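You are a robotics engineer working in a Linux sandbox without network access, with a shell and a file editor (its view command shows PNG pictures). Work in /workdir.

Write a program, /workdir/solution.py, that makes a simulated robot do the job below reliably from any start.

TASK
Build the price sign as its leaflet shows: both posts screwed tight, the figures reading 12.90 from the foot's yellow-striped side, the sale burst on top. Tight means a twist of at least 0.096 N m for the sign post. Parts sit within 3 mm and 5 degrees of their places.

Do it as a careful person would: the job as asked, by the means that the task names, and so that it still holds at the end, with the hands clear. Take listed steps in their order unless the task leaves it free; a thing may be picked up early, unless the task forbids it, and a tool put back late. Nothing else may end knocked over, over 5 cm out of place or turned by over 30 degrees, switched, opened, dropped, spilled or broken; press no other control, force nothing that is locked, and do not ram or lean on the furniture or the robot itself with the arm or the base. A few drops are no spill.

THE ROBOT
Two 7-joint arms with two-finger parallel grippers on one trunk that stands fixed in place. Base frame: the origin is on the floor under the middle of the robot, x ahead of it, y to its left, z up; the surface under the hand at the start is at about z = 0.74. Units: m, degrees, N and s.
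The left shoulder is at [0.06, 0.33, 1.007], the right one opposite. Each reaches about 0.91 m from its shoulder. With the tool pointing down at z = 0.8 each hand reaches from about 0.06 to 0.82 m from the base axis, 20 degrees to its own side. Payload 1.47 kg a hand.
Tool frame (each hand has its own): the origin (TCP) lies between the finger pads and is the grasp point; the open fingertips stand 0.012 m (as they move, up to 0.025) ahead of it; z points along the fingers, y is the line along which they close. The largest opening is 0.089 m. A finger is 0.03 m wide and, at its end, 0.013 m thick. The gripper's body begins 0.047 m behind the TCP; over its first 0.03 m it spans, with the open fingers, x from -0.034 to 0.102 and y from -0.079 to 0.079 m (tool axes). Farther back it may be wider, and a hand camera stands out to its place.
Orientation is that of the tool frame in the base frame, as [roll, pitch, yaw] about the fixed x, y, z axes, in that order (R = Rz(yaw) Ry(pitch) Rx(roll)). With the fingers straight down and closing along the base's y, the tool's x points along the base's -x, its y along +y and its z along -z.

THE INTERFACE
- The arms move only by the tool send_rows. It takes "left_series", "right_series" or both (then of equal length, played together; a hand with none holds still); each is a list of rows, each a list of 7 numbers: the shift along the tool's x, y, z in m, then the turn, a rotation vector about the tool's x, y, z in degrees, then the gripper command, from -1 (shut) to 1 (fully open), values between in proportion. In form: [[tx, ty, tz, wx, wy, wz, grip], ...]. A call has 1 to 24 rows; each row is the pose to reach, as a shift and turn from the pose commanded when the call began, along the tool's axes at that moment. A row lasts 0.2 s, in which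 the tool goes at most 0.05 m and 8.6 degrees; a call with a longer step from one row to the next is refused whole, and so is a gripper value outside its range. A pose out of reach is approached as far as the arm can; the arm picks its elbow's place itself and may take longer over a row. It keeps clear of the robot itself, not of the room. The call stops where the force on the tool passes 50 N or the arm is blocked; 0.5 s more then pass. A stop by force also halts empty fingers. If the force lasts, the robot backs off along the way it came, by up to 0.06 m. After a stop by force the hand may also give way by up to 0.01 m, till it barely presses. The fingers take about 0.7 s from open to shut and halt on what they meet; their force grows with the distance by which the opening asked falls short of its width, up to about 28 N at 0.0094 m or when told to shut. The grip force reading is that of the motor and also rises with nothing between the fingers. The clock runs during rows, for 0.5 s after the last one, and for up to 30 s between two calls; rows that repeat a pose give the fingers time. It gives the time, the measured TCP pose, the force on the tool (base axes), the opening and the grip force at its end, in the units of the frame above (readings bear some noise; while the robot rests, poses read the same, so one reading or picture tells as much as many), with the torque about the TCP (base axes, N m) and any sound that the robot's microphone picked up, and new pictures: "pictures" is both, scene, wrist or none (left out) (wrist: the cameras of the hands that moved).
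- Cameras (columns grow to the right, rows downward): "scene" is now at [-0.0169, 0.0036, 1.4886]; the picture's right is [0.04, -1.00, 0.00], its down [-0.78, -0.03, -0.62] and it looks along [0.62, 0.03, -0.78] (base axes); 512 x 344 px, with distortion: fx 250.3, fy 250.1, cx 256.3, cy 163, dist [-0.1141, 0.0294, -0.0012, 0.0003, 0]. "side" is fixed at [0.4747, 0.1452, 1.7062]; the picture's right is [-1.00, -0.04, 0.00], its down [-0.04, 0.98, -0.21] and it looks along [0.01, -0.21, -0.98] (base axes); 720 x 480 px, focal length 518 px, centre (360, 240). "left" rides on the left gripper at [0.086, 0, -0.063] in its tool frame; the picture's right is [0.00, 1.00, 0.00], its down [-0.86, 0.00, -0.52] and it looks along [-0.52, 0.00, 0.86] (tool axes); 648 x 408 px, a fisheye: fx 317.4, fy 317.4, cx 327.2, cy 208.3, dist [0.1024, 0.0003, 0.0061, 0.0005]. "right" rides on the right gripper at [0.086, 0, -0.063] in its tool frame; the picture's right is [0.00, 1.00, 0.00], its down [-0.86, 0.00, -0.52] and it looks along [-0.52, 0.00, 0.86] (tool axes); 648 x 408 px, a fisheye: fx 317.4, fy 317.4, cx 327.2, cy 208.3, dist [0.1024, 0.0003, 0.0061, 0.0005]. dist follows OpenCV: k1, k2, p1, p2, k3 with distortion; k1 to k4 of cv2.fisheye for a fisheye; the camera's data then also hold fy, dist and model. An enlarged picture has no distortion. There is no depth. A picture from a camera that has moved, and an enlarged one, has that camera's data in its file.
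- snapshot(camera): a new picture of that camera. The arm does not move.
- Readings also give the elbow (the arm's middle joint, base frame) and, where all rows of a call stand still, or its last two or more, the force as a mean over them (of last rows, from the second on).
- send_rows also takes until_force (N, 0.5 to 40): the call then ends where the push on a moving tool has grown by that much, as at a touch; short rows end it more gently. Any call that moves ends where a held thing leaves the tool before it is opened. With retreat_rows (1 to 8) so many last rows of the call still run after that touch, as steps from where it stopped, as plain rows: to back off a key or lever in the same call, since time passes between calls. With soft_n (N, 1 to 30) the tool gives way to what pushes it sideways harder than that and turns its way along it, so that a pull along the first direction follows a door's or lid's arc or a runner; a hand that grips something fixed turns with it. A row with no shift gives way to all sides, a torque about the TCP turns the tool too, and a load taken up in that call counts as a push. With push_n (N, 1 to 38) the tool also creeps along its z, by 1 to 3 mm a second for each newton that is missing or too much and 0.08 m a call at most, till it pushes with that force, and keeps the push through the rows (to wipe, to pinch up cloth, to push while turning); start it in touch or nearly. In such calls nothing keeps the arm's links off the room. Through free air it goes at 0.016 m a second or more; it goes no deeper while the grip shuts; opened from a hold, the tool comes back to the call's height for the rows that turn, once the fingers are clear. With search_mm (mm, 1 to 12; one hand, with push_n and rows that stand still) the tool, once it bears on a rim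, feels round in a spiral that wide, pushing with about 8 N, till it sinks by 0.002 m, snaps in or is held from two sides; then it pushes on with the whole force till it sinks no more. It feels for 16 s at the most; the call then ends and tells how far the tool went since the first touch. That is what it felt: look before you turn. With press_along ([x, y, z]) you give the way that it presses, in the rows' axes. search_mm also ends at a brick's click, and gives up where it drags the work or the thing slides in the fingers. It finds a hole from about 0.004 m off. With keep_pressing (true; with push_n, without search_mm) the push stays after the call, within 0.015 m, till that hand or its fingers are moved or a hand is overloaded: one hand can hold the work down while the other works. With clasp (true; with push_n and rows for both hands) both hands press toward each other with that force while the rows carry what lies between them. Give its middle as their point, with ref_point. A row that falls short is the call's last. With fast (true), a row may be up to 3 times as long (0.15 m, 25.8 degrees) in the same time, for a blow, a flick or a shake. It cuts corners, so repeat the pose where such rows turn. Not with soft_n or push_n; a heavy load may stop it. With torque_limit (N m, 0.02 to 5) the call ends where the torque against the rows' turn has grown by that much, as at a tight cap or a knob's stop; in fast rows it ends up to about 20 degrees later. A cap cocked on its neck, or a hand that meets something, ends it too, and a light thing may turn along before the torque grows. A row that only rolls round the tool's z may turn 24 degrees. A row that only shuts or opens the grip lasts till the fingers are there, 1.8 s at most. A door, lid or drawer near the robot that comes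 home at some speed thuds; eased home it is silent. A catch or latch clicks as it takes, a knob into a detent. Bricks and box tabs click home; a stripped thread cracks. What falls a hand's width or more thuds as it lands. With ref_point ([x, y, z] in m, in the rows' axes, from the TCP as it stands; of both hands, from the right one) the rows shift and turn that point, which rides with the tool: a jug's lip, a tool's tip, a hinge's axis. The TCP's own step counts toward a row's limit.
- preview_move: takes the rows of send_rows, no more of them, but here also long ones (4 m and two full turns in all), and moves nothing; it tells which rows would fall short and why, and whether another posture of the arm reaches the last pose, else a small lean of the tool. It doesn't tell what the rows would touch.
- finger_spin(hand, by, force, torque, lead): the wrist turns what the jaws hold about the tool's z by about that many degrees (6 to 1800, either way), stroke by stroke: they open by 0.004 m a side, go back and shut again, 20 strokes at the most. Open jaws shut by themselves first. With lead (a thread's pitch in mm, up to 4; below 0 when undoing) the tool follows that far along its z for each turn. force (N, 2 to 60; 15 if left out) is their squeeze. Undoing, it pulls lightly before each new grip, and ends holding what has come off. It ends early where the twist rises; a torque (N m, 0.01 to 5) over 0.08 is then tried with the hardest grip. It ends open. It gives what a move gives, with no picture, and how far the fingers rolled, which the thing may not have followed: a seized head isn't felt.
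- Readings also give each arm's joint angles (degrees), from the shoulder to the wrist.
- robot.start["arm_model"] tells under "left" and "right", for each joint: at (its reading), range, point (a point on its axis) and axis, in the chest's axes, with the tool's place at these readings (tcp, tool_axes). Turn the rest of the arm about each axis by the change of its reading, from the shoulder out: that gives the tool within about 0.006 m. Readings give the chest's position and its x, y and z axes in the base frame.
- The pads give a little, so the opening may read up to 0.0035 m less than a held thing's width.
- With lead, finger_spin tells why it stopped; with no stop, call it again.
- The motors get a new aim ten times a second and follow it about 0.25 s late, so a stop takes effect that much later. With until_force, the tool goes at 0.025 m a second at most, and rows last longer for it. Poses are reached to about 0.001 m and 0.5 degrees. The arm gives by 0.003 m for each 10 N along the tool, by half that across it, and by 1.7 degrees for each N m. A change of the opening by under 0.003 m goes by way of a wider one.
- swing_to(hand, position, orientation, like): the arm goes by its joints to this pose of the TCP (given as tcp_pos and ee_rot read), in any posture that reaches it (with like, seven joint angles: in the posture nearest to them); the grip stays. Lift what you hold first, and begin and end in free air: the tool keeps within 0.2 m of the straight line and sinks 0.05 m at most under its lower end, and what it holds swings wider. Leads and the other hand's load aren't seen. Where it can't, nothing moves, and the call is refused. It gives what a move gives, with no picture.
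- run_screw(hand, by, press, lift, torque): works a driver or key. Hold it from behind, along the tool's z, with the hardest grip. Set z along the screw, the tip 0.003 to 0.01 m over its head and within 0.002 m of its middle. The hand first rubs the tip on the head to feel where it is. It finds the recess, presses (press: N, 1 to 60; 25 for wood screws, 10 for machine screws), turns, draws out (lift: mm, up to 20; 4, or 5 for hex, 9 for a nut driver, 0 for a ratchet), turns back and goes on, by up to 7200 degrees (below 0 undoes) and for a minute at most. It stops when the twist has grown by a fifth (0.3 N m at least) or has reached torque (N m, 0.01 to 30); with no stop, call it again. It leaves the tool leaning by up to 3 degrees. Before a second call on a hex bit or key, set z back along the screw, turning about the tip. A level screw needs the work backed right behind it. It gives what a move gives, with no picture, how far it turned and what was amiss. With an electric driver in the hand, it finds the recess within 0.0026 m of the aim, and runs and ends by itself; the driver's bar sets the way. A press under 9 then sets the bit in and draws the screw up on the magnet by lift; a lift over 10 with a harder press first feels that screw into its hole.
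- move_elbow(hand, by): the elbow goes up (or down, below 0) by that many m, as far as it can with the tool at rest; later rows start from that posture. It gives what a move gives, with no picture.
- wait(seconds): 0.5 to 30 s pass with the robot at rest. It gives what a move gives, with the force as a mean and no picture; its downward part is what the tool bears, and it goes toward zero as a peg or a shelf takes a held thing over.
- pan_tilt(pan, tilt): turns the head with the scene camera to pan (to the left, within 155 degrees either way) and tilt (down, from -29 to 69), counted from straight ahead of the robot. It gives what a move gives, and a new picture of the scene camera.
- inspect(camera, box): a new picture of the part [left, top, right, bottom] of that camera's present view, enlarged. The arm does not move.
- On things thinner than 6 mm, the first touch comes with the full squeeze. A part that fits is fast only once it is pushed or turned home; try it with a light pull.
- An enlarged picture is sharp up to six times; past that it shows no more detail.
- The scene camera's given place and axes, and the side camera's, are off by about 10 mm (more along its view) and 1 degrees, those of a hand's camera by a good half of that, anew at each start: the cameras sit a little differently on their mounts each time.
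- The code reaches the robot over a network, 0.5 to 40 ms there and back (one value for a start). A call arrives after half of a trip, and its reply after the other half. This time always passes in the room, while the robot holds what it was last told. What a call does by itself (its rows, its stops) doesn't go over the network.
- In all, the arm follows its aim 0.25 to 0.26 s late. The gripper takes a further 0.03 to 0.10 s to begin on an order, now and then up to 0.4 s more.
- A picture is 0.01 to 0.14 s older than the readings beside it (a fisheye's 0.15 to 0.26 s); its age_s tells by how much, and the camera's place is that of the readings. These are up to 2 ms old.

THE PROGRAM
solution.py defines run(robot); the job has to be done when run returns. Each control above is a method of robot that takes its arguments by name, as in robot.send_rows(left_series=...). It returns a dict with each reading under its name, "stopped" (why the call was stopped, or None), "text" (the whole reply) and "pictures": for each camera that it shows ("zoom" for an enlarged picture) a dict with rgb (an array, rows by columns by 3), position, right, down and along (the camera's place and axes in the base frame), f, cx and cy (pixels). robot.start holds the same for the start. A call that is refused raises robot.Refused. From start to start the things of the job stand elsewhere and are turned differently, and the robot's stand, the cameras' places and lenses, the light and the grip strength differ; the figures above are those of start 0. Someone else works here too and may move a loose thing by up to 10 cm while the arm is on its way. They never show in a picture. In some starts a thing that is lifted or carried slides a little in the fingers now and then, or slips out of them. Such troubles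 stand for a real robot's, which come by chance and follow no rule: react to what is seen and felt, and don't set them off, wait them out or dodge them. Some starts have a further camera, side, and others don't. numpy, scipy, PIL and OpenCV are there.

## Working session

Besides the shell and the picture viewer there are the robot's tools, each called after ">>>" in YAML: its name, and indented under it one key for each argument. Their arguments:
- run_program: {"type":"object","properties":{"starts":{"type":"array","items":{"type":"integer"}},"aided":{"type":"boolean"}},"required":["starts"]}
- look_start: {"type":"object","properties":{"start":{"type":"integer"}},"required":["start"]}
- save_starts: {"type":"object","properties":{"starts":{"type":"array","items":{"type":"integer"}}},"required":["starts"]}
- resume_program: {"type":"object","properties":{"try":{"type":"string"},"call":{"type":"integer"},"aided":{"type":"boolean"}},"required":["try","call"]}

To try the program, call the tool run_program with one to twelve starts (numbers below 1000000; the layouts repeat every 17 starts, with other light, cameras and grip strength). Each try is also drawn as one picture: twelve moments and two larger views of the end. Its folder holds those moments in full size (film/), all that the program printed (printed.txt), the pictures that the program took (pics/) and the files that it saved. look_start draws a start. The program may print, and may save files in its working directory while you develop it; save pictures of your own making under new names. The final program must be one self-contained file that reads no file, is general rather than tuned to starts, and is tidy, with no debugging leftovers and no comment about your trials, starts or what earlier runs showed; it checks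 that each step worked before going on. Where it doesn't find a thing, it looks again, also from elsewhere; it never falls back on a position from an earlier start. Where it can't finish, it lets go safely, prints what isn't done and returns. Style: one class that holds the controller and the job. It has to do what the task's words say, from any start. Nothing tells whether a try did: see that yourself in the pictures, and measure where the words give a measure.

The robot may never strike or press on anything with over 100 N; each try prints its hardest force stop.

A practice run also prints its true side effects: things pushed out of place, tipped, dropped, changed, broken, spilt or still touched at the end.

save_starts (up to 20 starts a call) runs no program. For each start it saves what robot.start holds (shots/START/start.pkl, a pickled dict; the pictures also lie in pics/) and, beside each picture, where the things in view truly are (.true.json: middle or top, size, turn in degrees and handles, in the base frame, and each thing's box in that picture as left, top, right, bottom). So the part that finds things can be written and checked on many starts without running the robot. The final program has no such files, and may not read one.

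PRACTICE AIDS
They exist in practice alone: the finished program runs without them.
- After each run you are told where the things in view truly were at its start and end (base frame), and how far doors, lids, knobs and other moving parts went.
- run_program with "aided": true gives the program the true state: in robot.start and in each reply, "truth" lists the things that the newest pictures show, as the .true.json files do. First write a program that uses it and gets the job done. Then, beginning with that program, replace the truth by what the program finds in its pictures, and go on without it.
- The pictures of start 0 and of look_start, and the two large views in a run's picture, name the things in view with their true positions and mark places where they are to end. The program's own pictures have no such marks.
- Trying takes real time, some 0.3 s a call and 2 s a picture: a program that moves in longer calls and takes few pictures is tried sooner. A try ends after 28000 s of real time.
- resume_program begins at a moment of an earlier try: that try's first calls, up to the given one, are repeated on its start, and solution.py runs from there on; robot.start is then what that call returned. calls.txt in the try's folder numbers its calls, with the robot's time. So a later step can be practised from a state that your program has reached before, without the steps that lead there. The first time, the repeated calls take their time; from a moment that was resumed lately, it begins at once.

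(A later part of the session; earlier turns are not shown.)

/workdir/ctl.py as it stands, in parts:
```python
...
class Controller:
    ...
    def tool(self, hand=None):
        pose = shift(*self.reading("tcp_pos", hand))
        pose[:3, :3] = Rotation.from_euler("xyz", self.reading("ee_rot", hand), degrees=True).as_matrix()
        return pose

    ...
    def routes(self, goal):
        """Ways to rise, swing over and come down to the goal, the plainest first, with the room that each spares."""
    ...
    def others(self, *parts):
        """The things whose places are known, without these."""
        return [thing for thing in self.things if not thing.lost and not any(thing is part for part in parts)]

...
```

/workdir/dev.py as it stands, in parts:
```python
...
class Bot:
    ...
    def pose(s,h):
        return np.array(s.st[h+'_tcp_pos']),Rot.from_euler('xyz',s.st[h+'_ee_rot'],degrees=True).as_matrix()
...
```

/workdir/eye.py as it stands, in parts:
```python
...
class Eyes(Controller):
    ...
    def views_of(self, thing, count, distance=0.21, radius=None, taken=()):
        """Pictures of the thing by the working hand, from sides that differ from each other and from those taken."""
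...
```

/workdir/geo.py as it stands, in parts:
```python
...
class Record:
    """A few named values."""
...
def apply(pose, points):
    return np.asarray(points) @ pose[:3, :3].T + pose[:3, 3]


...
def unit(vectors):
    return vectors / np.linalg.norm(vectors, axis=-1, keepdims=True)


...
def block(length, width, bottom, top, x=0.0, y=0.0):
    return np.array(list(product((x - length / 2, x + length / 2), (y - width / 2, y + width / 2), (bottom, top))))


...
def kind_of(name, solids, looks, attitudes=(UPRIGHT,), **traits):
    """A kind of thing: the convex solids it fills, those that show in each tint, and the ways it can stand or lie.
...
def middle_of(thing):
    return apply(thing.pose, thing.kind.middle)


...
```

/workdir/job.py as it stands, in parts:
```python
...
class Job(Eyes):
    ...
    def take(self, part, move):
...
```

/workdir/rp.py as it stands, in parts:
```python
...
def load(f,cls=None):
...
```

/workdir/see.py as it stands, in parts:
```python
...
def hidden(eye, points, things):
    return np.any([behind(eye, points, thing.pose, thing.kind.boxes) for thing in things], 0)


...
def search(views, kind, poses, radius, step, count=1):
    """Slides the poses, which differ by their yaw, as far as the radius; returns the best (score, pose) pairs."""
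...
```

>>> run_program:
  starts: [1100,1101,1102,1103,1104,1105,1106,1107,1108,1109,1110,1111]
  aided: true

```text
start 1100: the program ran to its end; ended at 1484 s after 919 calls; force stops 0; side effects: none; picture: runs/035_start1100/film.png
truly, at the start (base frame, m): sign foot middle [0.628, 0.076, 0.754], turned 165.0 degrees; figure rail middle [0.76, -0.141, 0.759], turned -73.0 degrees; figure one tile middle [0.518, -0.042, 0.776], turned -45.0 degrees; figure two tile middle [0.661, -0.184, 0.776], turned -45.0 degrees; figure nine tile middle [0.471, 0.005, 0.776], turned -45.0 degrees; figure zero tile middle [0.566, -0.09, 0.776], turned -45.0 degrees; sale burst middle [0.82, -0.064, 0.812], turned -45.0 degrees; sign post middle [0.507, 0.175, 0.789], turned -45.0 degrees; sign post middle [0.564, 0.231, 0.789], turned -45.0 degrees; figure seven tile middle [0.613, -0.137, 0.776], turned -45.0 degrees; figure five tile middle [0.424, 0.052, 0.776], turned -45.0 degrees
truly, at the end (base frame, m): sign foot middle [0.628, 0.076, 0.754], turned 165.0 degrees; figure rail middle [0.627, 0.077, 0.847], turned 165.0 degrees; figure one tile middle [0.703, 0.057, 0.87], turned 165.0 degrees; figure two tile middle [0.66, 0.068, 0.87], turned 165.0 degrees; figure nine tile middle [0.595, 0.086, 0.87], turned 165.0 degrees; figure zero tile middle [0.552, 0.098, 0.87], turned 165.0 degrees; sale burst middle [0.627, 0.077, 0.907], turned -16.0 degrees; sign post middle [0.57, 0.092, 0.799], turned 112.0 degrees; sign post middle [0.686, 0.06, 0.799], turned 15.0 degrees
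truly, parts that move: pink tray left inner wall turns from 90 (shut) to 0 (open) degrees: 0 at the start, 0 to 0 on the way, 0 at the end; pink tray left wall top turns from 90 (shut) to 0 (open) degrees: 0 at the start, 0 to 0 on the way, 0 at the end; pink tray left front ear turns from 90 (shut) to 0 (open) degrees: 0 at the start, 0 to 0 on the way, 0 at the end; pink tray left outer wall turns from 90 (shut) to 0 (open) degrees: 0 at the start, 0 to 0 on the way, 0 at the end; pink tray left back ear turns from 90 (shut) to 0 (open) degrees: 0 at the start, 0 to 0 on the way, 0 at the end; pink tray front wall turns from 90 (shut) to 0 (open) degrees: 0 at the start, 0 to 0 on the way, 0 at the end
The sign is built.

start 1101: the program ran to its end; ended at 1341 s after 917 calls; force stops 0; side effects: none; picture: runs/035_start1101/film.png
truly, at the start (base frame, m): sign foot middle [0.575, 0.06, 0.754], turned -50.0 degrees; figure rail middle [0.586, -0.132, 0.759], turned 144.0 degrees; figure one tile middle [0.412, -0.078, 0.776], turned -45.0 degrees; figure two tile middle [0.554, -0.22, 0.776], turned -45.0 degrees; figure nine tile middle [0.365, -0.03, 0.776], turned -45.0 degrees; figure zero tile middle [0.46, -0.125, 0.776], turned -45.0 degrees; sale burst middle [0.714, -0.099, 0.812], turned -45.0 degrees; sign post middle [0.401, 0.139, 0.789], turned -45.0 degrees; sign post middle [0.457, 0.196, 0.789], turned -45.0 degrees; figure seven tile middle [0.507, -0.172, 0.776], turned -45.0 degrees; figure five tile middle [0.318, 0.017, 0.776], turned -45.0 degrees; price sign leaflet middle [0.709, 0.204, 0.873], turned -36.0 degrees
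truly, at the end (base frame, m): sign foot middle [0.574, 0.059, 0.754], turned -49.0 degrees; figure rail middle [0.574, 0.06, 0.847], turned -49.0 degrees; figure one tile middle [0.525, 0.114, 0.87], turned -43.0 degrees; figure two tile middle [0.554, -0.22, 0.776], turned -45.0 degrees; figure nine tile middle [0.365, -0.03, 0.776], turned -45.0 degrees; figure zero tile middle [0.46, -0.125, 0.776], turned -45.0 degrees; sale burst middle [0.714, -0.099, 0.812], turned -45.0 degrees; sign post middle [0.613, 0.014, 0.799], turned -105.0 degrees; sign post middle [0.535, 0.105, 0.799], turned 47.0 degrees; figure seven tile middle [0.507, -0.172, 0.776], turned -45.0 degrees
truly, parts that move: pink tray left inner wall turns from 90 (shut) to 0 (open) degrees: 0 at the start, 0 to 0 on the way, 0 at the end; pink tray left wall top turns from 90 (shut) to 0 (open) degrees: 0 at the start, 0 to 0 on the way, 0 at the end; pink tray left front ear turns from 90 (shut) to 0 (open) degrees: 0 at the start, 0 to 0 on the way, 0 at the end; pink tray left outer wall turns from 90 (shut) to 0 (open) degrees: 0 at the start, 0 to 0 on the way, 0 at the end; pink tray left back ear turns from 90 (shut) to 0 (open) degrees: 0 at the start, 0 to 0 on the way, 0 at the end; pink tray front wall turns from 90 (shut) to 0 (open) degrees: 0 at the start, 0 to 0 on the way, 0 at the end; pink tray back wall turns from 90 (shut) to 0 (open) degrees: -0 at the start, -0 to -0 on the way, -0 at the end
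Not done, because the tile cannot be brought to its place. Still to be fitted: tile 1, tile 2, tile 9, tile 0, burst.

start 1102: the program ran to its end; ended at 1345 s after 768 calls; force stops 0; side effects: none; picture: runs/035_start1102/film.png
truly, at the start (base frame, m): sign foot middle [0.662, 0.082, 0.754], turned -18.0 degrees; figure rail middle [0.644, -0.07, 0.759], turned 138.0 degrees; figure one tile middle [0.518, -0.042, 0.776], turned -45.0 degrees; figure two tile middle [0.661, -0.184, 0.776], turned -45.0 degrees; figure nine tile middle [0.471, 0.005, 0.776], turned -45.0 degrees; figure zero tile middle [0.566, -0.09, 0.776], turned -45.0 degrees; sale burst middle [0.82, -0.064, 0.812], turned -45.0 degrees; sign post middle [0.507, 0.175, 0.789], turned -45.0 degrees; sign post middle [0.564, 0.231, 0.789], turned -45.0 degrees; figure five tile middle [0.424, 0.052, 0.776], turned -45.0 degrees; figure seven tile middle [0.613, -0.137, 0.776], turned -45.0 degrees; price sign leaflet middle [0.843, 0.206, 0.873], turned -44.0 degrees
truly, at the end (base frame, m): sign foot middle [0.625, 0.08, 0.754], turned -10.0 degrees; figure rail middle [0.624, 0.081, 0.847], turned 170.0 degrees; figure one tile middle [0.547, 0.094, 0.87], turned -10.0 degrees; figure two tile middle [0.591, 0.086, 0.87], turned -10.0 degrees; figure nine tile middle [0.658, 0.074, 0.87], turned -10.0 degrees; figure zero tile middle [0.701, 0.067, 0.87], turned -10.0 degrees; sale burst middle [0.624, 0.081, 0.907], turned -9.0 degrees; sign post middle [0.684, 0.07, 0.799], turned -63.0 degrees; sign post middle [0.566, 0.09, 0.799], turned -64.0 degrees
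truly, parts that move: pink tray left inner wall turns from 90 (shut) to 0 (open) degrees: 0 at the start, 0 to 0 on the way, 0 at the end; pink tray left wall top turns from 90 (shut) to 0 (open) degrees: 0 at the start, 0 to 0 on the way, 0 at the end; pink tray left front ear turns from 90 (shut) to 0 (open) degrees: 0 at the start, 0 to 0 on the way, 0 at the end; pink tray left outer wall turns from 90 (shut) to 0 (open) degrees: 0 at the start, 0 to 0 on the way, 0 at the end; pink tray left back ear turns from 90 (shut) to 0 (open) degrees: 0 at the start, 0 to 0 on the way, 0 at the end
The sign is built.

start 1103: the program ran to its end; ended at 1788 s after 1112 calls; force stops 0; side effects: none; picture: runs/035_start1103/film.png
truly, at the start (base frame, m): sign foot middle [0.616, 0.147, 0.754], turned 77.0 degrees; figure rail middle [0.697, -0.101, 0.759], turned 123.0 degrees; figure one tile middle [0.483, -0.007, 0.776], turned -45.0 degrees; figure two tile middle [0.625, -0.149, 0.776], turned -45.0 degrees; figure nine tile middle [0.436, 0.04, 0.776], turned -45.0 degrees; figure zero tile middle [0.53, -0.054, 0.776], turned -45.0 degrees; sale burst middle [0.784, -0.029, 0.812], turned -45.0 degrees; sign post middle [0.472, 0.21, 0.789], turned -45.0 degrees; sign post middle [0.528, 0.267, 0.789], turned -45.0 degrees; figure seven tile middle [0.578, -0.102, 0.776], turned -45.0 degrees; figure five tile middle [0.388, 0.088, 0.776], turned -45.0 degrees; price sign leaflet middle [0.814, 0.276, 0.873], turned -45.0 degrees
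truly, at the end (base frame, m): sign foot middle [0.616, 0.147, 0.754], turned 77.0 degrees; figure rail middle [0.617, 0.148, 0.847], turned 77.0 degrees; figure one tile middle [0.6, 0.072, 0.87], turned 77.0 degrees; figure two tile middle [0.609, 0.114, 0.87], turned 77.0 degrees; figure nine tile middle [0.625, 0.181, 0.87], turned 77.0 degrees; figure zero tile middle [0.634, 0.224, 0.87], turned 77.0 degrees; sale burst middle [0.62, 0.18, 0.923], turned 73.0 degrees; sign post middle [0.63, 0.205, 0.799], turned 23.0 degrees; sign post middle [0.603, 0.089, 0.799], turned 177.0 degrees; price sign leaflet middle [0.814, 0.276, 0.873], turned -45.0 degrees; figure five tile middle [0.388, 0.088, 0.776], turned -45.0 degrees; figure seven tile middle [0.578, -0.102, 0.776], turned -45.0 degrees
truly, parts that move: pink tray left inner wall turns from 90 (shut) to 0 (open) degrees: 0 at the start, 0 to 0 on the way, 0 at the end; pink tray left wall top turns from 90 (shut) to 0 (open) degrees: 0 at the start, 0 to 0 on the way, 0 at the end; pink tray left front ear turns from 90 (shut) to 0 (open) degrees: 0 at the start, 0 to 0 on the way, 0 at the end; pink tray left outer wall turns from 90 (shut) to 0 (open) degrees: 0 at the start, 0 to 0 on the way, 0 at the end; pink tray left back ear turns from 90 (shut) to 0 (open) degrees: 0 at the start, 0 to 0 on the way, 0 at the end; pink tray front wall turns from 90 (shut) to 0 (open) degrees: 0 at the start, 0 to 0 on the way, 0 at the end
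Not done, because harness limit. Still to be fitted: burst.

start 1104: the program ran to its end; ended at 1518 s after 865 calls; force stops 0; side effects: none; picture: runs/035_start1104/film.png
truly, at the start (base frame, m): sign foot middle [0.712, 0.024, 0.754], turned -35.0 degrees; figure rail middle [0.632, -0.061, 0.759], turned -53.0 degrees; figure one tile middle [0.518, -0.113, 0.776], turned -45.0 degrees; figure two tile middle [0.66, -0.255, 0.776], turned -45.0 degrees; figure nine tile middle [0.471, -0.066, 0.776], turned -45.0 degrees; figure zero tile middle [0.566, -0.16, 0.776], turned -45.0 degrees; sale burst middle [0.82, -0.135, 0.812], turned -45.0 degrees; sign post middle [0.507, 0.104, 0.789], turned -45.0 degrees; sign post middle [0.564, 0.161, 0.789], turned -45.0 degrees; figure five tile middle [0.424, -0.018, 0.776], turned -45.0 degrees; figure seven tile middle [0.613, -0.208, 0.776], turned -45.0 degrees
truly, at the end (base frame, m): sign foot middle [0.611, -0.009, 0.754], turned 0.0 degrees; figure rail middle [0.611, -0.009, 0.847], turned 180.0 degrees; figure one tile middle [0.533, -0.009, 0.87], turned 0.0 degrees; figure two tile middle [0.577, -0.009, 0.87], turned 0.0 degrees; figure nine tile middle [0.645, -0.01, 0.87], turned 0.0 degrees; figure zero tile middle [0.689, -0.009, 0.87], turned 0.0 degrees; sale burst middle [1.025, -0.398, 0.744], turned -107.0 degrees; sign post middle [0.671, -0.009, 0.799], turned 96.0 degrees; sign post middle [0.551, -0.008, 0.799], turned -52.0 degrees
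truly, parts that move: pink tray left inner wall turns from 90 (shut) to 0 (open) degrees: 0 at the start, 0 to 0 on the way, 0 at the end; pink tray left wall top turns from 90 (shut) to 0 (open) degrees: 0 at the start, 0 to 0 on the way, 0 at the end; pink tray left front ear turns from 90 (shut) to 0 (open) degrees: 0 at the start, 0 to 0 on the way, 0 at the end; pink tray left outer wall turns from 90 (shut) to 0 (open) degrees: 0 at the start, 0 to 0 on the way, 0 at the end; pink tray left back ear turns from 90 (shut) to 0 (open) degrees: 0 at the start, 0 to 0 on the way, 0 at the end; pink tray front wall turns from 90 (shut) to 0 (open) degrees: 0 at the start, 0 to 0 on the way, 0 at the end
Not done, because the burst cannot be brought to its place. Still to be fitted: burst.

start 1105: the program ran to its end; ended at 851 s after 476 calls; force stops 0; side effects: none; picture: runs/035_start1105/film.png
truly, at the start (base frame, m): sign foot middle [0.521, 0.07, 0.754], turned 167.0 degrees; figure rail middle [0.541, -0.136, 0.759], turned -46.0 degrees; figure one tile middle [0.412, -0.078, 0.776], turned -45.0 degrees; figure two tile middle [0.554, -0.22, 0.776], turned -45.0 degrees; figure nine tile middle [0.365, -0.03, 0.776], turned -45.0 degrees; figure zero tile middle [0.46, -0.125, 0.776], turned -45.0 degrees; sale burst middle [0.714, -0.099, 0.812], turned -45.0 degrees; sign post middle [0.401, 0.139, 0.789], turned -45.0 degrees; sign post middle [0.457, 0.196, 0.789], turned -45.0 degrees; figure seven tile middle [0.507, -0.172, 0.776], turned -45.0 degrees; figure five tile middle [0.318, 0.017, 0.776], turned -45.0 degrees
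truly, at the end (base frame, m): sign foot middle [0.521, 0.07, 0.754], turned 168.0 degrees; figure rail middle [0.52, 0.074, 0.853], turned -11.0 degrees; figure one tile middle [0.595, 0.064, 0.884], turned 169.0 degrees; figure two tile middle [0.552, 0.072, 0.88], turned 169.0 degrees; figure nine tile middle [0.486, 0.085, 0.874], turned 169.0 degrees; figure zero tile middle [0.442, 0.093, 0.879], turned 168.0 degrees; sale burst middle [0.714, -0.099, 0.812], turned -45.0 degrees; sign post middle [0.462, 0.083, 0.799], turned 114.0 degrees; sign post middle [0.579, 0.057, 0.799], turned 115.0 degrees; figure seven tile middle [0.507, -0.173, 0.776], turned -45.0 degrees
truly, parts that move: pink tray left inner wall turns from 90 (shut) to 0 (open) degrees: 0 at the start, 0 to 0 on the way, 0 at the end; pink tray left wall top turns from 90 (shut) to 0 (open) degrees: 0 at the start, 0 to 0 on the way, 0 at the end; pink tray left outer wall turns from 90 (shut) to 0 (open) degrees: 0 at the start, 0 to 0 on the way, 0 at the end; pink tray left front ear turns from 90 (shut) to 0 (open) degrees: 0 at the start, 0 to 0 on the way, 0 at the end; pink tray left back ear turns from 90 (shut) to 0 (open) degrees: 0 at the start, 0 to 0 on the way, 0 at the end
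Not done, because the rail cannot be brought to its place. Still to be fitted: rail, tile 0, burst.

start 1106: the program ran to its end; ended at 1792 s after 998 calls; force stops 0; side effects: none; picture: runs/035_start1106/film.png
truly, at the start (base frame, m): sign foot middle [0.718, 0.163, 0.754], turned -55.0 degrees; figure rail middle [0.605, 0.07, 0.759], turned 151.0 degrees; figure one tile middle [0.554, -0.007, 0.776], turned -45.0 degrees; figure two tile middle [0.696, -0.149, 0.776], turned -45.0 degrees; figure nine tile middle [0.506, 0.04, 0.776], turned -45.0 degrees; figure zero tile middle [0.601, -0.054, 0.776], turned -45.0 degrees; sale burst middle [0.855, -0.029, 0.812], turned -45.0 degrees; sign post middle [0.542, 0.21, 0.789], turned -45.0 degrees; sign post middle [0.599, 0.267, 0.789], turned -45.0 degrees; figure five tile middle [0.459, 0.088, 0.776], turned -45.0 degrees; figure seven tile middle [0.648, -0.102, 0.776], turned -45.0 degrees
truly, at the end (base frame, m): sign foot middle [0.654, 0.11, 0.754], turned -9.0 degrees; figure rail middle [0.653, 0.11, 0.847], turned 171.0 degrees; figure one tile middle [0.576, 0.121, 0.87], turned -9.0 degrees; figure two tile middle [0.619, 0.115, 0.87], turned -9.0 degrees; figure nine tile middle [0.687, 0.104, 0.87], turned -9.0 degrees; figure zero tile middle [0.731, 0.097, 0.87], turned -9.0 degrees; sale burst middle [0.983, -0.157, 0.804], turned 138.0 degrees; sign post middle [0.713, 0.101, 0.799], turned -31.0 degrees; sign post middle [0.595, 0.119, 0.799], turned -61.0 degrees
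truly, parts that move: pink tray left inner wall turns from 90 (shut) to 0 (open) degrees: 0 at the start, 0 to 0 on the way, 0 at the end; pink tray left wall top turns from 90 (shut) to 0 (open) degrees: 0 at the start, 0 to 0 on the way, 0 at the end; pink tray left front ear turns from 90 (shut) to 0 (open) degrees: 0 at the start, 0 to 0 on the way, 0 at the end; pink tray left outer wall turns from 90 (shut) to 0 (open) degrees: 0 at the start, 0 to 0 on the way, 0 at the end; pink tray left back ear turns from 90 (shut) to 0 (open) degrees: 0 at the start, 0 to 0 on the way, 0 at the end; pink tray front wall turns from 90 (shut) to 0 (open) degrees: 0 at the start, 0 to 0 on the way, 0 at the end
Not done, because the burst cannot be brought to its place. Still to be fitted: burst.

start 1107: the program ran to its end; ended at 1117 s after 699 calls; force stops 0; side effects: none; picture: runs/035_start1107/film.png
truly, at the start (base frame, m): sign foot middle [0.615, 0.15, 0.754], turned -38.0 degrees; figure rail middle [0.471, 0.038, 0.759], turned -49.0 degrees; figure one tile middle [0.412, -0.007, 0.776], turned -45.0 degrees; figure two tile middle [0.554, -0.149, 0.776], turned -45.0 degrees; figure nine tile middle [0.365, 0.04, 0.776], turned -45.0 degrees; figure zero tile middle [0.46, -0.054, 0.776], turned -45.0 degrees; sale burst middle [0.714, -0.029, 0.812], turned -45.0 degrees; sign post middle [0.401, 0.21, 0.789], turned -45.0 degrees; sign post middle [0.458, 0.267, 0.789], turned -45.0 degrees; figure seven tile middle [0.507, -0.102, 0.776], turned -45.0 degrees; figure five tile middle [0.318, 0.088, 0.776], turned -45.0 degrees; price sign leaflet middle [0.765, 0.26, 0.873], turned -43.0 degrees
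truly, at the end (base frame, m): sign foot middle [0.614, 0.15, 0.754], turned -38.0 degrees; figure rail middle [0.612, 0.145, 0.853], turned -35.0 degrees; figure one tile middle [0.548, 0.185, 0.884], turned -35.0 degrees; figure two tile middle [0.584, 0.16, 0.88], turned -35.0 degrees; figure nine tile middle [0.64, 0.124, 0.876], turned -35.0 degrees; figure zero tile middle [0.675, 0.1, 0.878], turned -35.0 degrees; sale burst middle [0.714, -0.029, 0.812], turned -45.0 degrees; sign post middle [0.661, 0.113, 0.799], turned -157.0 degrees; sign post middle [0.567, 0.187, 0.799], turned -98.0 degrees; figure five tile middle [0.318, 0.088, 0.776], turned -45.0 degrees
truly, parts that move: pink tray left inner wall turns from 90 (shut) to 0 (open) degrees: 0 at the start, 0 to 0 on the way, 0 at the end; pink tray left wall top turns from 90 (shut) to 0 (open) degrees: 0 at the start, 0 to 0 on the way, 0 at the end; pink tray left front ear turns from 90 (shut) to 0 (open) degrees: 0 at the start, 0 to 0 on the way, 0 at the end; pink tray left outer wall turns from 90 (shut) to 0 (open) degrees: 0 at the start, 0 to 0 on the way, 0 at the end; pink tray left back ear turns from 90 (shut) to 0 (open) degrees: 0 at the start, 0 to 0 on the way, 0 at the end
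Not done, because the rail cannot be brought to its place. Still to be fitted: rail, tile 1, tile 2, tile 9, tile 0, burst.

start 1108: the program ran to its end; ended at 1098 s after 623 calls; force stops 0; side effects: none; picture: runs/035_start1108/film.png
truly, at the start (base frame, m): sign foot middle [0.606, 0.095, 0.754], turned -64.0 degrees; figure rail middle [0.635, -0.127, 0.759], turned 125.0 degrees; figure one tile middle [0.448, -0.042, 0.776], turned -45.0 degrees; figure two tile middle [0.59, -0.184, 0.776], turned -45.0 degrees; figure nine tile middle [0.4, 0.005, 0.776], turned -45.0 degrees; figure zero tile middle [0.495, -0.09, 0.776], turned -45.0 degrees; sale burst middle [0.749, -0.064, 0.812], turned -45.0 degrees; sign post middle [0.436, 0.175, 0.789], turned -45.0 degrees; sign post middle [0.493, 0.231, 0.789], turned -45.0 degrees; figure five tile middle [0.353, 0.052, 0.776], turned -45.0 degrees; figure seven tile middle [0.542, -0.137, 0.776], turned -45.0 degrees; price sign leaflet middle [0.761, 0.265, 0.873], turned -45.0 degrees
truly, at the end (base frame, m): sign foot middle [0.605, 0.095, 0.754], turned -64.0 degrees; figure rail middle [0.606, 0.095, 0.847], turned -64.0 degrees; figure one tile middle [0.572, 0.165, 0.87], turned -64.0 degrees; figure two tile middle [0.591, 0.125, 0.87], turned -64.0 degrees; figure nine tile middle [0.62, 0.064, 0.87], turned -65.0 degrees; figure zero tile middle [0.64, 0.024, 0.87], turned -64.0 degrees; sale burst middle [0.606, 0.095, 0.907], turned -64.0 degrees; sign post middle [0.631, 0.041, 0.799], turned -116.0 degrees; sign post middle [0.579, 0.149, 0.799], turned -121.0 degrees; figure five tile middle [0.353, 0.052, 0.776], turned -45.0 degrees
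truly, parts that move: pink tray left inner wall turns from 90 (shut) to 0 (open) degrees: 0 at the start, 0 to 0 on the way, 0 at the end; pink tray left wall top turns from 90 (shut) to 0 (open) degrees: 0 at the start, 0 to 0 on the way, 0 at the end; pink tray left outer wall turns from 90 (shut) to 0 (open) degrees: 0 at the start, 0 to 0 on the way, 0 at the end; pink tray left front ear turns from 90 (shut) to 0 (open) degrees: 0 at the start, 0 to 0 on the way, 0 at the end; pink tray left back ear turns from 90 (shut) to 0 (open) degrees: 0 at the start, 0 to 0 on the way, 0 at the end
The sign is built.

start 1109: the program ran to its end; ended at 1905 s after 1133 calls; force stops 0; side effects: none; picture: runs/035_start1109/film.png
truly, at the start (base frame, m): sign foot middle [0.709, 0.167, 0.754], turned -37.0 degrees; figure rail middle [0.699, -0.025, 0.759], turned -67.0 degrees; figure one tile middle [0.554, -0.007, 0.776], turned -45.0 degrees; figure two tile middle [0.696, -0.149, 0.776], turned -45.0 degrees; figure nine tile middle [0.506, 0.04, 0.776], turned -45.0 degrees; figure zero tile middle [0.601, -0.054, 0.776], turned -45.0 degrees; sale burst middle [0.855, -0.029, 0.812], turned -45.0 degrees; sign post middle [0.542, 0.21, 0.789], turned -45.0 degrees; sign post middle [0.599, 0.267, 0.789], turned -45.0 degrees; figure five tile middle [0.459, 0.088, 0.776], turned -45.0 degrees; figure seven tile middle [0.648, -0.102, 0.776], turned -45.0 degrees
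truly, at the end (base frame, m): sign foot middle [0.659, 0.101, 0.754], turned 9.0 degrees; figure rail middle [0.658, 0.101, 0.847], turned 10.0 degrees; figure one tile middle [0.581, 0.089, 0.87], turned 10.0 degrees; figure two tile middle [0.619, 0.092, 0.878], turned 9.0 degrees; figure nine tile middle [0.506, 0.04, 0.776], turned -45.0 degrees; figure zero tile middle [0.601, -0.054, 0.776], turned -45.0 degrees; sale burst middle [0.855, -0.029, 0.812], turned -45.0 degrees; sign post middle [0.718, 0.111, 0.799], turned 138.0 degrees; sign post middle [0.599, 0.091, 0.799], turned -43.0 degrees
truly, parts that move: pink tray left inner wall turns from 90 (shut) to 0 (open) degrees: 0 at the start, 0 to 0 on the way, 0 at the end; pink tray left wall top turns from 90 (shut) to 0 (open) degrees: 0 at the start, 0 to 0 on the way, 0 at the end; pink tray left front ear turns from 90 (shut) to 0 (open) degrees: 0 at the start, 0 to 0 on the way, 0 at the end; pink tray left outer wall turns from 90 (shut) to 0 (open) degrees: 0 at the start, 0 to 0 on the way, 0 at the end; pink tray left back ear turns from 90 (shut) to 0 (open) degrees: 0 at the start, 0 to 0 on the way, 0 at the end
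Not done, because harness limit. Still to be fitted: tile 2, tile 9, tile 0, burst.

start 1110: the program ran to its end; ended at 1197 s after 743 calls; force stops 0; side effects: none; picture: runs/035_start1110/film.png
truly, at the start (base frame, m): sign foot middle [0.633, 0.057, 0.754], turned 105.0 degrees; figure rail middle [0.537, -0.015, 0.759], turned 136.0 degrees; figure one tile middle [0.483, -0.078, 0.776], turned -45.0 degrees; figure two tile middle [0.625, -0.22, 0.776], turned -45.0 degrees; figure nine tile middle [0.436, -0.03, 0.776], turned -45.0 degrees; figure zero tile middle [0.53, -0.125, 0.776], turned -45.0 degrees; sale burst middle [0.784, -0.099, 0.812], turned -45.0 degrees; sign post middle [0.472, 0.139, 0.789], turned -45.0 degrees; sign post middle [0.528, 0.196, 0.789], turned -45.0 degrees; figure five tile middle [0.388, 0.017, 0.776], turned -45.0 degrees; figure seven tile middle [0.578, -0.172, 0.776], turned -45.0 degrees
truly, at the end (base frame, m): sign foot middle [0.633, 0.057, 0.754], turned 105.0 degrees; figure rail middle [0.633, 0.057, 0.847], turned -75.0 degrees; figure one tile middle [0.654, -0.018, 0.87], turned 105.0 degrees; figure two tile middle [0.643, 0.024, 0.87], turned 105.0 degrees; figure nine tile middle [0.624, 0.09, 0.87], turned 105.0 degrees; figure zero tile middle [0.612, 0.133, 0.87], turned 105.0 degrees; sale burst middle [0.634, 0.058, 0.907], turned -75.0 degrees; sign post middle [0.617, 0.115, 0.799], turned -157.0 degrees; sign post middle [0.648, -0.001, 0.799], turned -104.0 degrees
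truly, parts that move: pink tray left inner wall turns from 90 (shut) to 0 (open) degrees: 0 at the start, 0 to 0 on the way, 0 at the end; pink tray left wall top turns from 90 (shut) to 0 (open) degrees: 0 at the start, 0 to 0 on the way, 0 at the end; pink tray left front ear turns from 90 (shut) to 0 (open) degrees: 0 at the start, 0 to 0 on the way, 0 at the end; pink tray left outer wall turns from 90 (shut) to 0 (open) degrees: 0 at the start, 0 to 0 on the way, 0 at the end; pink tray left back ear turns from 90 (shut) to 0 (open) degrees: 0 at the start, 0 to 0 on the way, 0 at the end; pink tray front wall turns from 90 (shut) to 0 (open) degrees: 0 at the start, 0 to 0 on the way, 0 at the end
The sign is built.

start 1111: the program ran to its end; ended at 1106 s after 619 calls; force stops 0; side effects: none; picture: runs/035_start1111/film.png
truly, at the start (base frame, m): sign foot middle [0.641, 0.114, 0.754], turned 104.0 degrees; figure rail middle [0.393, 0.205, 0.759], turned 51.0 degrees; figure one tile middle [0.518, 0.028, 0.776], turned -45.0 degrees; figure two tile middle [0.661, -0.114, 0.776], turned -45.0 degrees; figure nine tile middle [0.471, 0.076, 0.776], turned -45.0 degrees; figure zero tile middle [0.566, -0.019, 0.776], turned -45.0 degrees; sale burst middle [0.82, 0.007, 0.812], turned -45.0 degrees; sign post middle [0.507, 0.245, 0.789], turned -45.0 degrees; sign post middle [0.564, 0.302, 0.789], turned -45.0 degrees; figure five tile middle [0.424, 0.123, 0.776], turned -45.0 degrees; figure seven tile middle [0.613, -0.066, 0.776], turned -45.0 degrees
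truly, at the end (base frame, m): sign foot middle [0.641, 0.115, 0.754], turned 104.0 degrees; figure rail middle [0.641, 0.115, 0.847], turned 104.0 degrees; figure one tile middle [0.661, 0.04, 0.87], turned 104.0 degrees; figure two tile middle [0.65, 0.083, 0.87], turned 104.0 degrees; figure nine tile middle [0.633, 0.148, 0.87], turned 104.0 degrees; figure zero tile middle [0.622, 0.191, 0.87], turned 104.0 degrees; sale burst middle [0.641, 0.115, 0.907], turned -76.0 degrees; sign post middle [0.626, 0.173, 0.799], turned -158.0 degrees; sign post middle [0.655, 0.057, 0.799], turned -68.0 degrees; figure five tile middle [0.424, 0.123, 0.776], turned -45.0 degrees
truly, parts that move: pink tray left inner wall turns from 90 (shut) to 0 (open) degrees: 0 at the start, 0 to 0 on the way, 0 at the end; pink tray left wall top turns from 90 (shut) to 0 (open) degrees: 0 at the start, 0 to 0 on the way, 0 at the end; pink tray left front ear turns from 90 (shut) to 0 (open) degrees: 0 at the start, 0 to 0 on the way, 0 at the end; pink tray left outer wall turns from 90 (shut) to 0 (open) degrees: 0 at the start, 0 to 0 on the way, 0 at the end; pink tray left back ear turns from 90 (shut) to 0 (open) degrees: 0 at the start, 0 to 0 on the way, 0 at the end
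The sign is built.
```

```bash
cd /workdir; cat > t15.py <<'EOF'
import glob,re,sys
for f in sorted(glob.glob(f'runs/{int(sys.argv[1]):03d}_*/log.txt')):
    L=open(f).read().split('\n'); out=None
    for i,l in enumerate(L):
        if 'SLID ' in l:
            name=l.split('SLID ')[1].split()[0]; lean=next(x for x in L[i::-1] if 'TAKE' in x)
            s=f[13:-8]+' '+l.split('SLID ')[1]+' L'+lean.split()[-1]+(' rest' if 'rest' in lean else '')+':'
            for x in L[i+1:]:
                if 'gauge' in x:
                    m=re.search(r'(True|False) share (\S+) \[(.*?)\].*?err \[(.*?)\] (\S+) tilt (\d+)',x)
                    s+=' g(%s %s dz%d ez%d t%s)'%(m[1][0],m[2],float(m[3].split()[2]),float(m[4].split()[2]),m[6]) if m else ' g?'
                elif 'first touch' in x: s+=' sank' if 'sank' in x else ' nosink'
                elif ' lower ' in x: s+=' IN' if 'True' in x else ' out'
                elif 'STRAIGHT' in x: s+=' STR'
                elif 'MISHAP' in x: s+=' M['+' '.join(x.split('MISHAP the ')[-1].split()[:3])+']'
                elif 'PLACED '+name in x: s+=' OK'; break
                if len(s)>175: break
            print(s)
EOF
python t15.py 35
```

```text
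t1100 tile1 12 mm -11 deg L24: g(T 0.53 dz-8 ez4 t10) nosink IN M[tile is not] g(T 0.87 dz0 ez0 t1) IN STR g(T 0.81 dz1 ez1 t0) IN OK
t1100 tile9 17 mm -1 deg L12: M[tile slipped out] g(F 0.31 dz0 ez0 t0) IN OK
t1100 tile0 24 mm 6 deg L0: g(T 0.61 dz0 ez23 t6) out g(T 0.43 dz0 ez1 t6) sank IN OK
t1100 burst 29 mm 0 deg L40: g(T 0.90 dz-21 ez6 t1) nosink IN OK
t1101 tile1 28 mm 11 deg L0: g(T 0.55 dz0 ez28 t11) out g(T 0.34 dz0 ez11 t11) out g(F 0.33 dz0 ez1 t11) nosink IN M[tile is not] g(T 0.72 dz-3 ez-3 t1) IN
t1102 tile1 17 mm -7 deg L0: g(T 0.52 dz-25 ez-7 t8) nosink IN M[tile is not] g(F 0.42 dz0 ez0 t0) IN OK
t1102 tile2 22 mm 16 deg L0: M[right hand did] M[right hand did] g(T 0.49 dz-1 ez19 t16) out g(F 0.21 dz0 ez1 t16) nosink out g(F 0.25 dz0 ez1 t16) nosink out g(F 0.07 dz0 ez1 t16)
t1102 tile0 22 mm -5 deg L12: g(T 0.48 dz-29 ez-7 t5) sank IN M[tile is not] STR g(T 0.52 dz0 ez0 t0) sank IN OK
t1102 burst 19 mm 1 deg L40: g(T 0.87 dz-17 ez1 t1) sank IN OK
t1103 tile1 15 mm 13 deg L0: g(T 0.48 dz-1 ez13 t13) out g(F 0.31 dz0 ez4 t13) sank IN M[tile is not] g(T 0.91 dz0 ez0 t90) IN g(T 0.51 dz-2 ez0 t1) IN g(T 0.67 dz0 ez31 t1) out
t1103 tile9 13 mm 3 deg L0: g(T 0.45 dz-9 ez3 t3) sank IN OK
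t1103 tile0 22 mm -8 deg L0: g(T 0.58 dz-29 ez-8 t8) sank IN M[tile is not] M[fingers missed the] STR g(T 0.57 dz-1 ez-1 t0) IN OK
t1103 burst 26 mm -0 deg L30: g(T 0.85 dz-11 ez22 t0) nosink out g(T 0.88 dz-3 ez17 t1) out
t1104 tile1 25 mm 4 deg L0: g(T 0.69 dz-17 ez7 t4) out g(F 0.39 dz0 ez0 t4) nosink IN OK
t1104 tile2 14 mm -8 deg L0: g(T 0.67 dz-17 ez-4 t8) sank IN M[tile is not] STR g(T 0.54 dz0 ez0 t0) IN OK
t1104 tile0 29 mm -2 deg L12: g(T 0.56 dz-11 ez16 t3) out g(T 0.36 dz-8 ez-8 t2) nosink IN M[tile is not] M[fingers missed the] STR g(T 0.64 dz0 ez0 t1) IN OK
t1104 burst 23 mm 5 deg L50: M[right hand did] M[right hand did] g(T 0.63 dz-18 ez5 t5) out g(T 0.82 dz-1 ez0 t5) nosink out g(T 0.87 dz0 ez-1 t4) nosink out g(T 0.88 dz-3 ez-5 t4)
t1105 tile2 19 mm 0 deg L0: g(T 0.44 dz-17 ez1 t1) nosink IN OK
t1105 tile9 21 mm -2 deg L0: g(T 0.22 dz-17 ez2 t2) nosink IN OK
t1105 tile0 19 mm -8 deg L0: g(T 0.22 dz-24 ez-6 t8) nosink IN M[tile is not]
t1106 tile1 19 mm 12 deg L0: g(T 0.46 dz-5 ez12 t12) out g(T 0.33 dz0 ez2 t12) nosink out g(T 0.33 dz0 ez2 t13) nosink IN M[tile is not] g(T 0.72 dz0 ez1 t89) IN g(T 0.45 dz0 ez0 t1)
t1106 tile9 26 mm 5 deg L0: g(T 0.33 dz-17 ez8 t5) out g(T 0.15 dz0 ez1 t5) nosink IN OK
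t1106 tile0 25 mm 10 deg L12: g(F 0.09 dz0 ez24 t10) out g(F 0.02 dz0 ez-2 t10) nosink out g(F 0.01 dz0 ez-3 t9) nosink out g(F 0.07 dz0 ez-3 t7) nosink out g(F 0.04 dz0 ez-3 t9)
t1106 burst 28 mm 3 deg L50: g(T 0.61 dz-15 ez10 t3) out g(T 0.87 dz-3 ez-2 t3) nosink out g(T 0.88 dz0 ez-1 t4) nosink out g(T 0.87 dz-1 ez-3 t4) nosink out g(T 0.87 dz-2 ez-6 t4)
t1107 tile2 23 mm -10 deg L0: M[left hand did] g(F 0.59 dz0 ez3 t1) IN OK
t1107 tile9 27 mm -3 deg L0: g(T 0.06 dz-28 ez-1 t3) sank IN OK
t1107 tile0 21 mm -12 deg L0: g(T 0.11 dz-28 ez-7 t12) nosink IN M[tile is not]
t1108 tile1 24 mm 5 deg L0: g(T 0.49 dz-12 ez11 t4) out g(T 0.36 dz0 ez1 t4) sank IN OK
t1108 tile2 12 mm 9 deg L12: g(F 0.24 dz0 ez12 t11) out g(F 0.23 dz0 ez2 t10) nosink out g(F 0.20 dz0 ez1 t11) nosink out g(F 0.16 dz0 ez1 t13) nosink out g(F 0.22 dz0 ez1 t14)
t1108 tile9 15 mm -0 deg L0: g(T 0.19 dz-13 ez1 t0) nosink IN OK
t1108 burst 28 mm -0 deg L30: g(T 0.88 dz-26 ez0 t0) nosink IN OK
t1109 tile2 26 mm -13 deg L12: g(T 0.57 dz-20 ez5 t13) out g(T 0.18 dz-16 ez-21 t13) nosink IN M[tile is not] M[fingers missed the] M[fingers missed the] M[fingers missed the] M[fingers missed the]
t1110 tile2 12 mm 0 deg L12: M[tile slipped out] g(F 0.00 dz0 ez0 t90) IN g(T 0.64 dz1 ez0 t3) IN g(T 0.81 dz0 ez1 t0) IN OK
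t1110 tile9 15 mm 7 deg L0: g(T 0.27 dz-5 ez9 t8) out g(T 0.24 dz0 ez2 t8) sank IN M[tile is not] STR g(T 0.37 dz1 ez0 t0) IN OK
t1110 tile0 26 mm 5 deg L0: g(T 0.10 dz-8 ez17 t5) out g(T 0.00 dz0 ez1 t6) sank IN OK
t1110 burst 22 mm 1 deg L40: g(T 0.86 dz-18 ez4 t1) sank IN OK
t1111 tile2 24 mm 3 deg L12: g(T 0.45 dz-9 ez14 t3) out g(F 0.13 dz0 ez0 t3) nosink out g(F 0.18 dz0 ez3 t4) nosink out g(F 0.06 dz0 ez5 t7) out g(F 0.09 dz0 ez-1 t7) nosink out
t1111 tile9 22 mm 5 deg L0: g(T 0.50 dz-15 ez6 t5) out g(T 0.37 dz0 ez1 t5) sank IN OK
t1111 tile0 16 mm -1 deg L12: g(T 0.54 dz-20 ez-3 t1) sank IN OK
t1111 burst 20 mm -2 deg L40: g(T 0.83 dz-7 ez13 t2) out g(T 0.95 dz0 ez0 t2) nosink IN OK
```

```bash
cd /workdir && cat > t16.py <<'EOF'
import glob,re,sys
n=0
for f in sorted(glob.glob('runs/0[123]*/log.txt')):
    if f[5:8]=='035': continue
    L=open(f).read().split('\n'); take=''
    for i,l in enumerate(L):
        if 'TAKE' in l: take=l; first=True
        m=re.search(r'gauge \d+ (\w+) .*?(True|False) share (\S+) \[(.*?)\].*?err \[(.*?)\] (\S+) tilt (\d+)',l)
        if m and 'final' in take and first and m[1]!='post':
            first=False; n+=1
            dz=float(m[4].split()[2]); ez=float(m[5].split()[2])
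            if abs(ez-dz)>4: print(f[5:-8].replace('_start',':'),m[1],'L'+take.split()[-1],m[2][0],'true %.0f est %.0f ex %s tilt %s;'%(ez-dz,-dz,m[5].split()[0],m[7]),end=' ')
print(n)
EOF
python t16.py; grep -c "slipped" runs/02[89]*/log.txt | grep -v ":0" | sed 's/runs.//; s/.log.txt//' | tr '\n' ' '
```

```text
015:0 rail L0 T true 6 est 8 ex -0.3 tilt 0; 018:38 tile1 L0 T true 22 est 21 ex -0.6 tilt 0; 018:38 tile0 L12 T true 18 est 13 ex 0.3 tilt 1; 018:39 burst L40 T true 19 est 16 ex 1. tilt 0; 023:12 rail L12 T true 5 est 5 ex 0.1 tilt 0; 023:39 burst L40 T true 20 est 17 ex 1.1 tilt 0; 023:43 tile0 L0 T true 20 est 21 ex -0.7 tilt 0; 023:45 burst L40 T true 27 est 17 ex -0.9 tilt 0; 023:50 burst L50 T true 7 est 5 ex -1.4 tilt 2; 027:1003 rail L0 T true 5 est 6 ex -0.1 tilt 1; 027:1003 burst L15 T true 35 est 18 ex -0.7 tilt 1; 027:55 tile9 L24 F true 6 est -0 ex 5.2 tilt 4; 028:65 tile2 L0 T true 27 est 21 ex -0.9 tilt 1; 028:66 tile9 L0 T true 4 est 5 ex -0.7 tilt 0; 028:67 tile1 L0 T true 5 est -0 ex -0.6 tilt 0; 028:68 rail L0 T true 4 est 8 ex -0.6 tilt 0; 028:69 tile2 L12 T true 25 est 21 ex -0.3 tilt 1; 028:69 burst L50 T true 6 est 2 ex -0.9 tilt 2; 028:71 tile2 L12 T true 7 est 1 ex 0.6 tilt 1; 029:76 tile9 L0 T true 15 est 12 ex 1.3 tilt 0; 029:77 tile1 L12 F true 32 est -0 ex 0.9 tilt 5; 029:77 tile2 L0 T true 23 est 21 ex -0.1 tilt 4; 029:77 burst L40 T true 10 est 8 ex -1.2 tilt 2; 029:81 tile1 L0 T true 5 est 4 ex -0.6 tilt 0; 030:87 tile2 L0 F true 37 est -0 ex 2. tilt 25; 030:88 tile0 L0 T true 33 est -0 ex 0.5 tilt 4; 030:89 tile1 L0 T true 4 est 2 ex -0.3 tilt 0; 030:90 tile1 L0 T true 5 est 4 ex 0.5 tilt 0; 030:92 rail L0 T true 4 est 5 ex -0.3 tilt 0; 030:92 tile1 L0 T true 27 est 26 ex -0.5 tilt 1; 030:96 tile1 L0 T true 34 est 16 ex 3.1 tilt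 4; 030:96 tile2 L24 T true 6 est 17 ex -1.6 tilt 3; 365
028_start66:2 029_start76:1 029_start77:3 029_start81:1 
```

```bash
cd /workdir && cat > t17.py <<'EOF'
from feas import *
HAND=kind_of("hand",[block(0.032,0.034,-0.047,0.026),block(0.16,0.17,-0.3,-0.04,0.04)],{})
class K(J):
    def travel(s,g):
        ok=any(r.spare>0 for r in s.routes(g)); s.goal=g; return ok
    def jaws(s,o): pass
    def view(s,c,p,r): return Record(camera=s.goal@HAND_CAMERA)
out=[]
for f in sorted(glob.glob('runs/029_*/snap/*gauge_[tb]*'))+sorted(glob.glob('runs/035_*/snap/*gauge_[tb]*'))[::3]:
    j,t,_=load(f,K)
    if not j.load or not j.load.firm: continue
    j.things.append(Record(kind=HAND,pose=j.tool(),lost=False)); h=j.hand
    j.load=None; j.hand=HANDS[h=='left']
    v=j.views_of(t,1)
    if not v: out.append((0,1,1)); continue
    e=v[0].camera[:3,3]; s=e-middle_of(t); pts=apply(t.pose,t.kind.marks); pts=pts[np.argsort(pts[:,2])[:len(pts)//3]]
    out.append((abs(unit(s)@t.pose[:3,1]),np.linalg.norm(s),hidden(e,pts,j.others(t)).mean()))
o=np.array(out); print(len(o)); print(np.percentile(o,[0,5,10,25,50,75,90,100],axis=0).round(2).T.tolist())
EOF
python t17.py
```

```text
102
[[0.0, 0.22, 0.35, 0.53, 0.69, 0.8, 0.84, 0.85], [0.28, 0.28, 0.28, 0.28, 0.36, 0.36, 0.36, 1.0], [0.0, 0.0, 0.0, 0.0, 0.31, 0.38, 0.46, 1.0]]
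```

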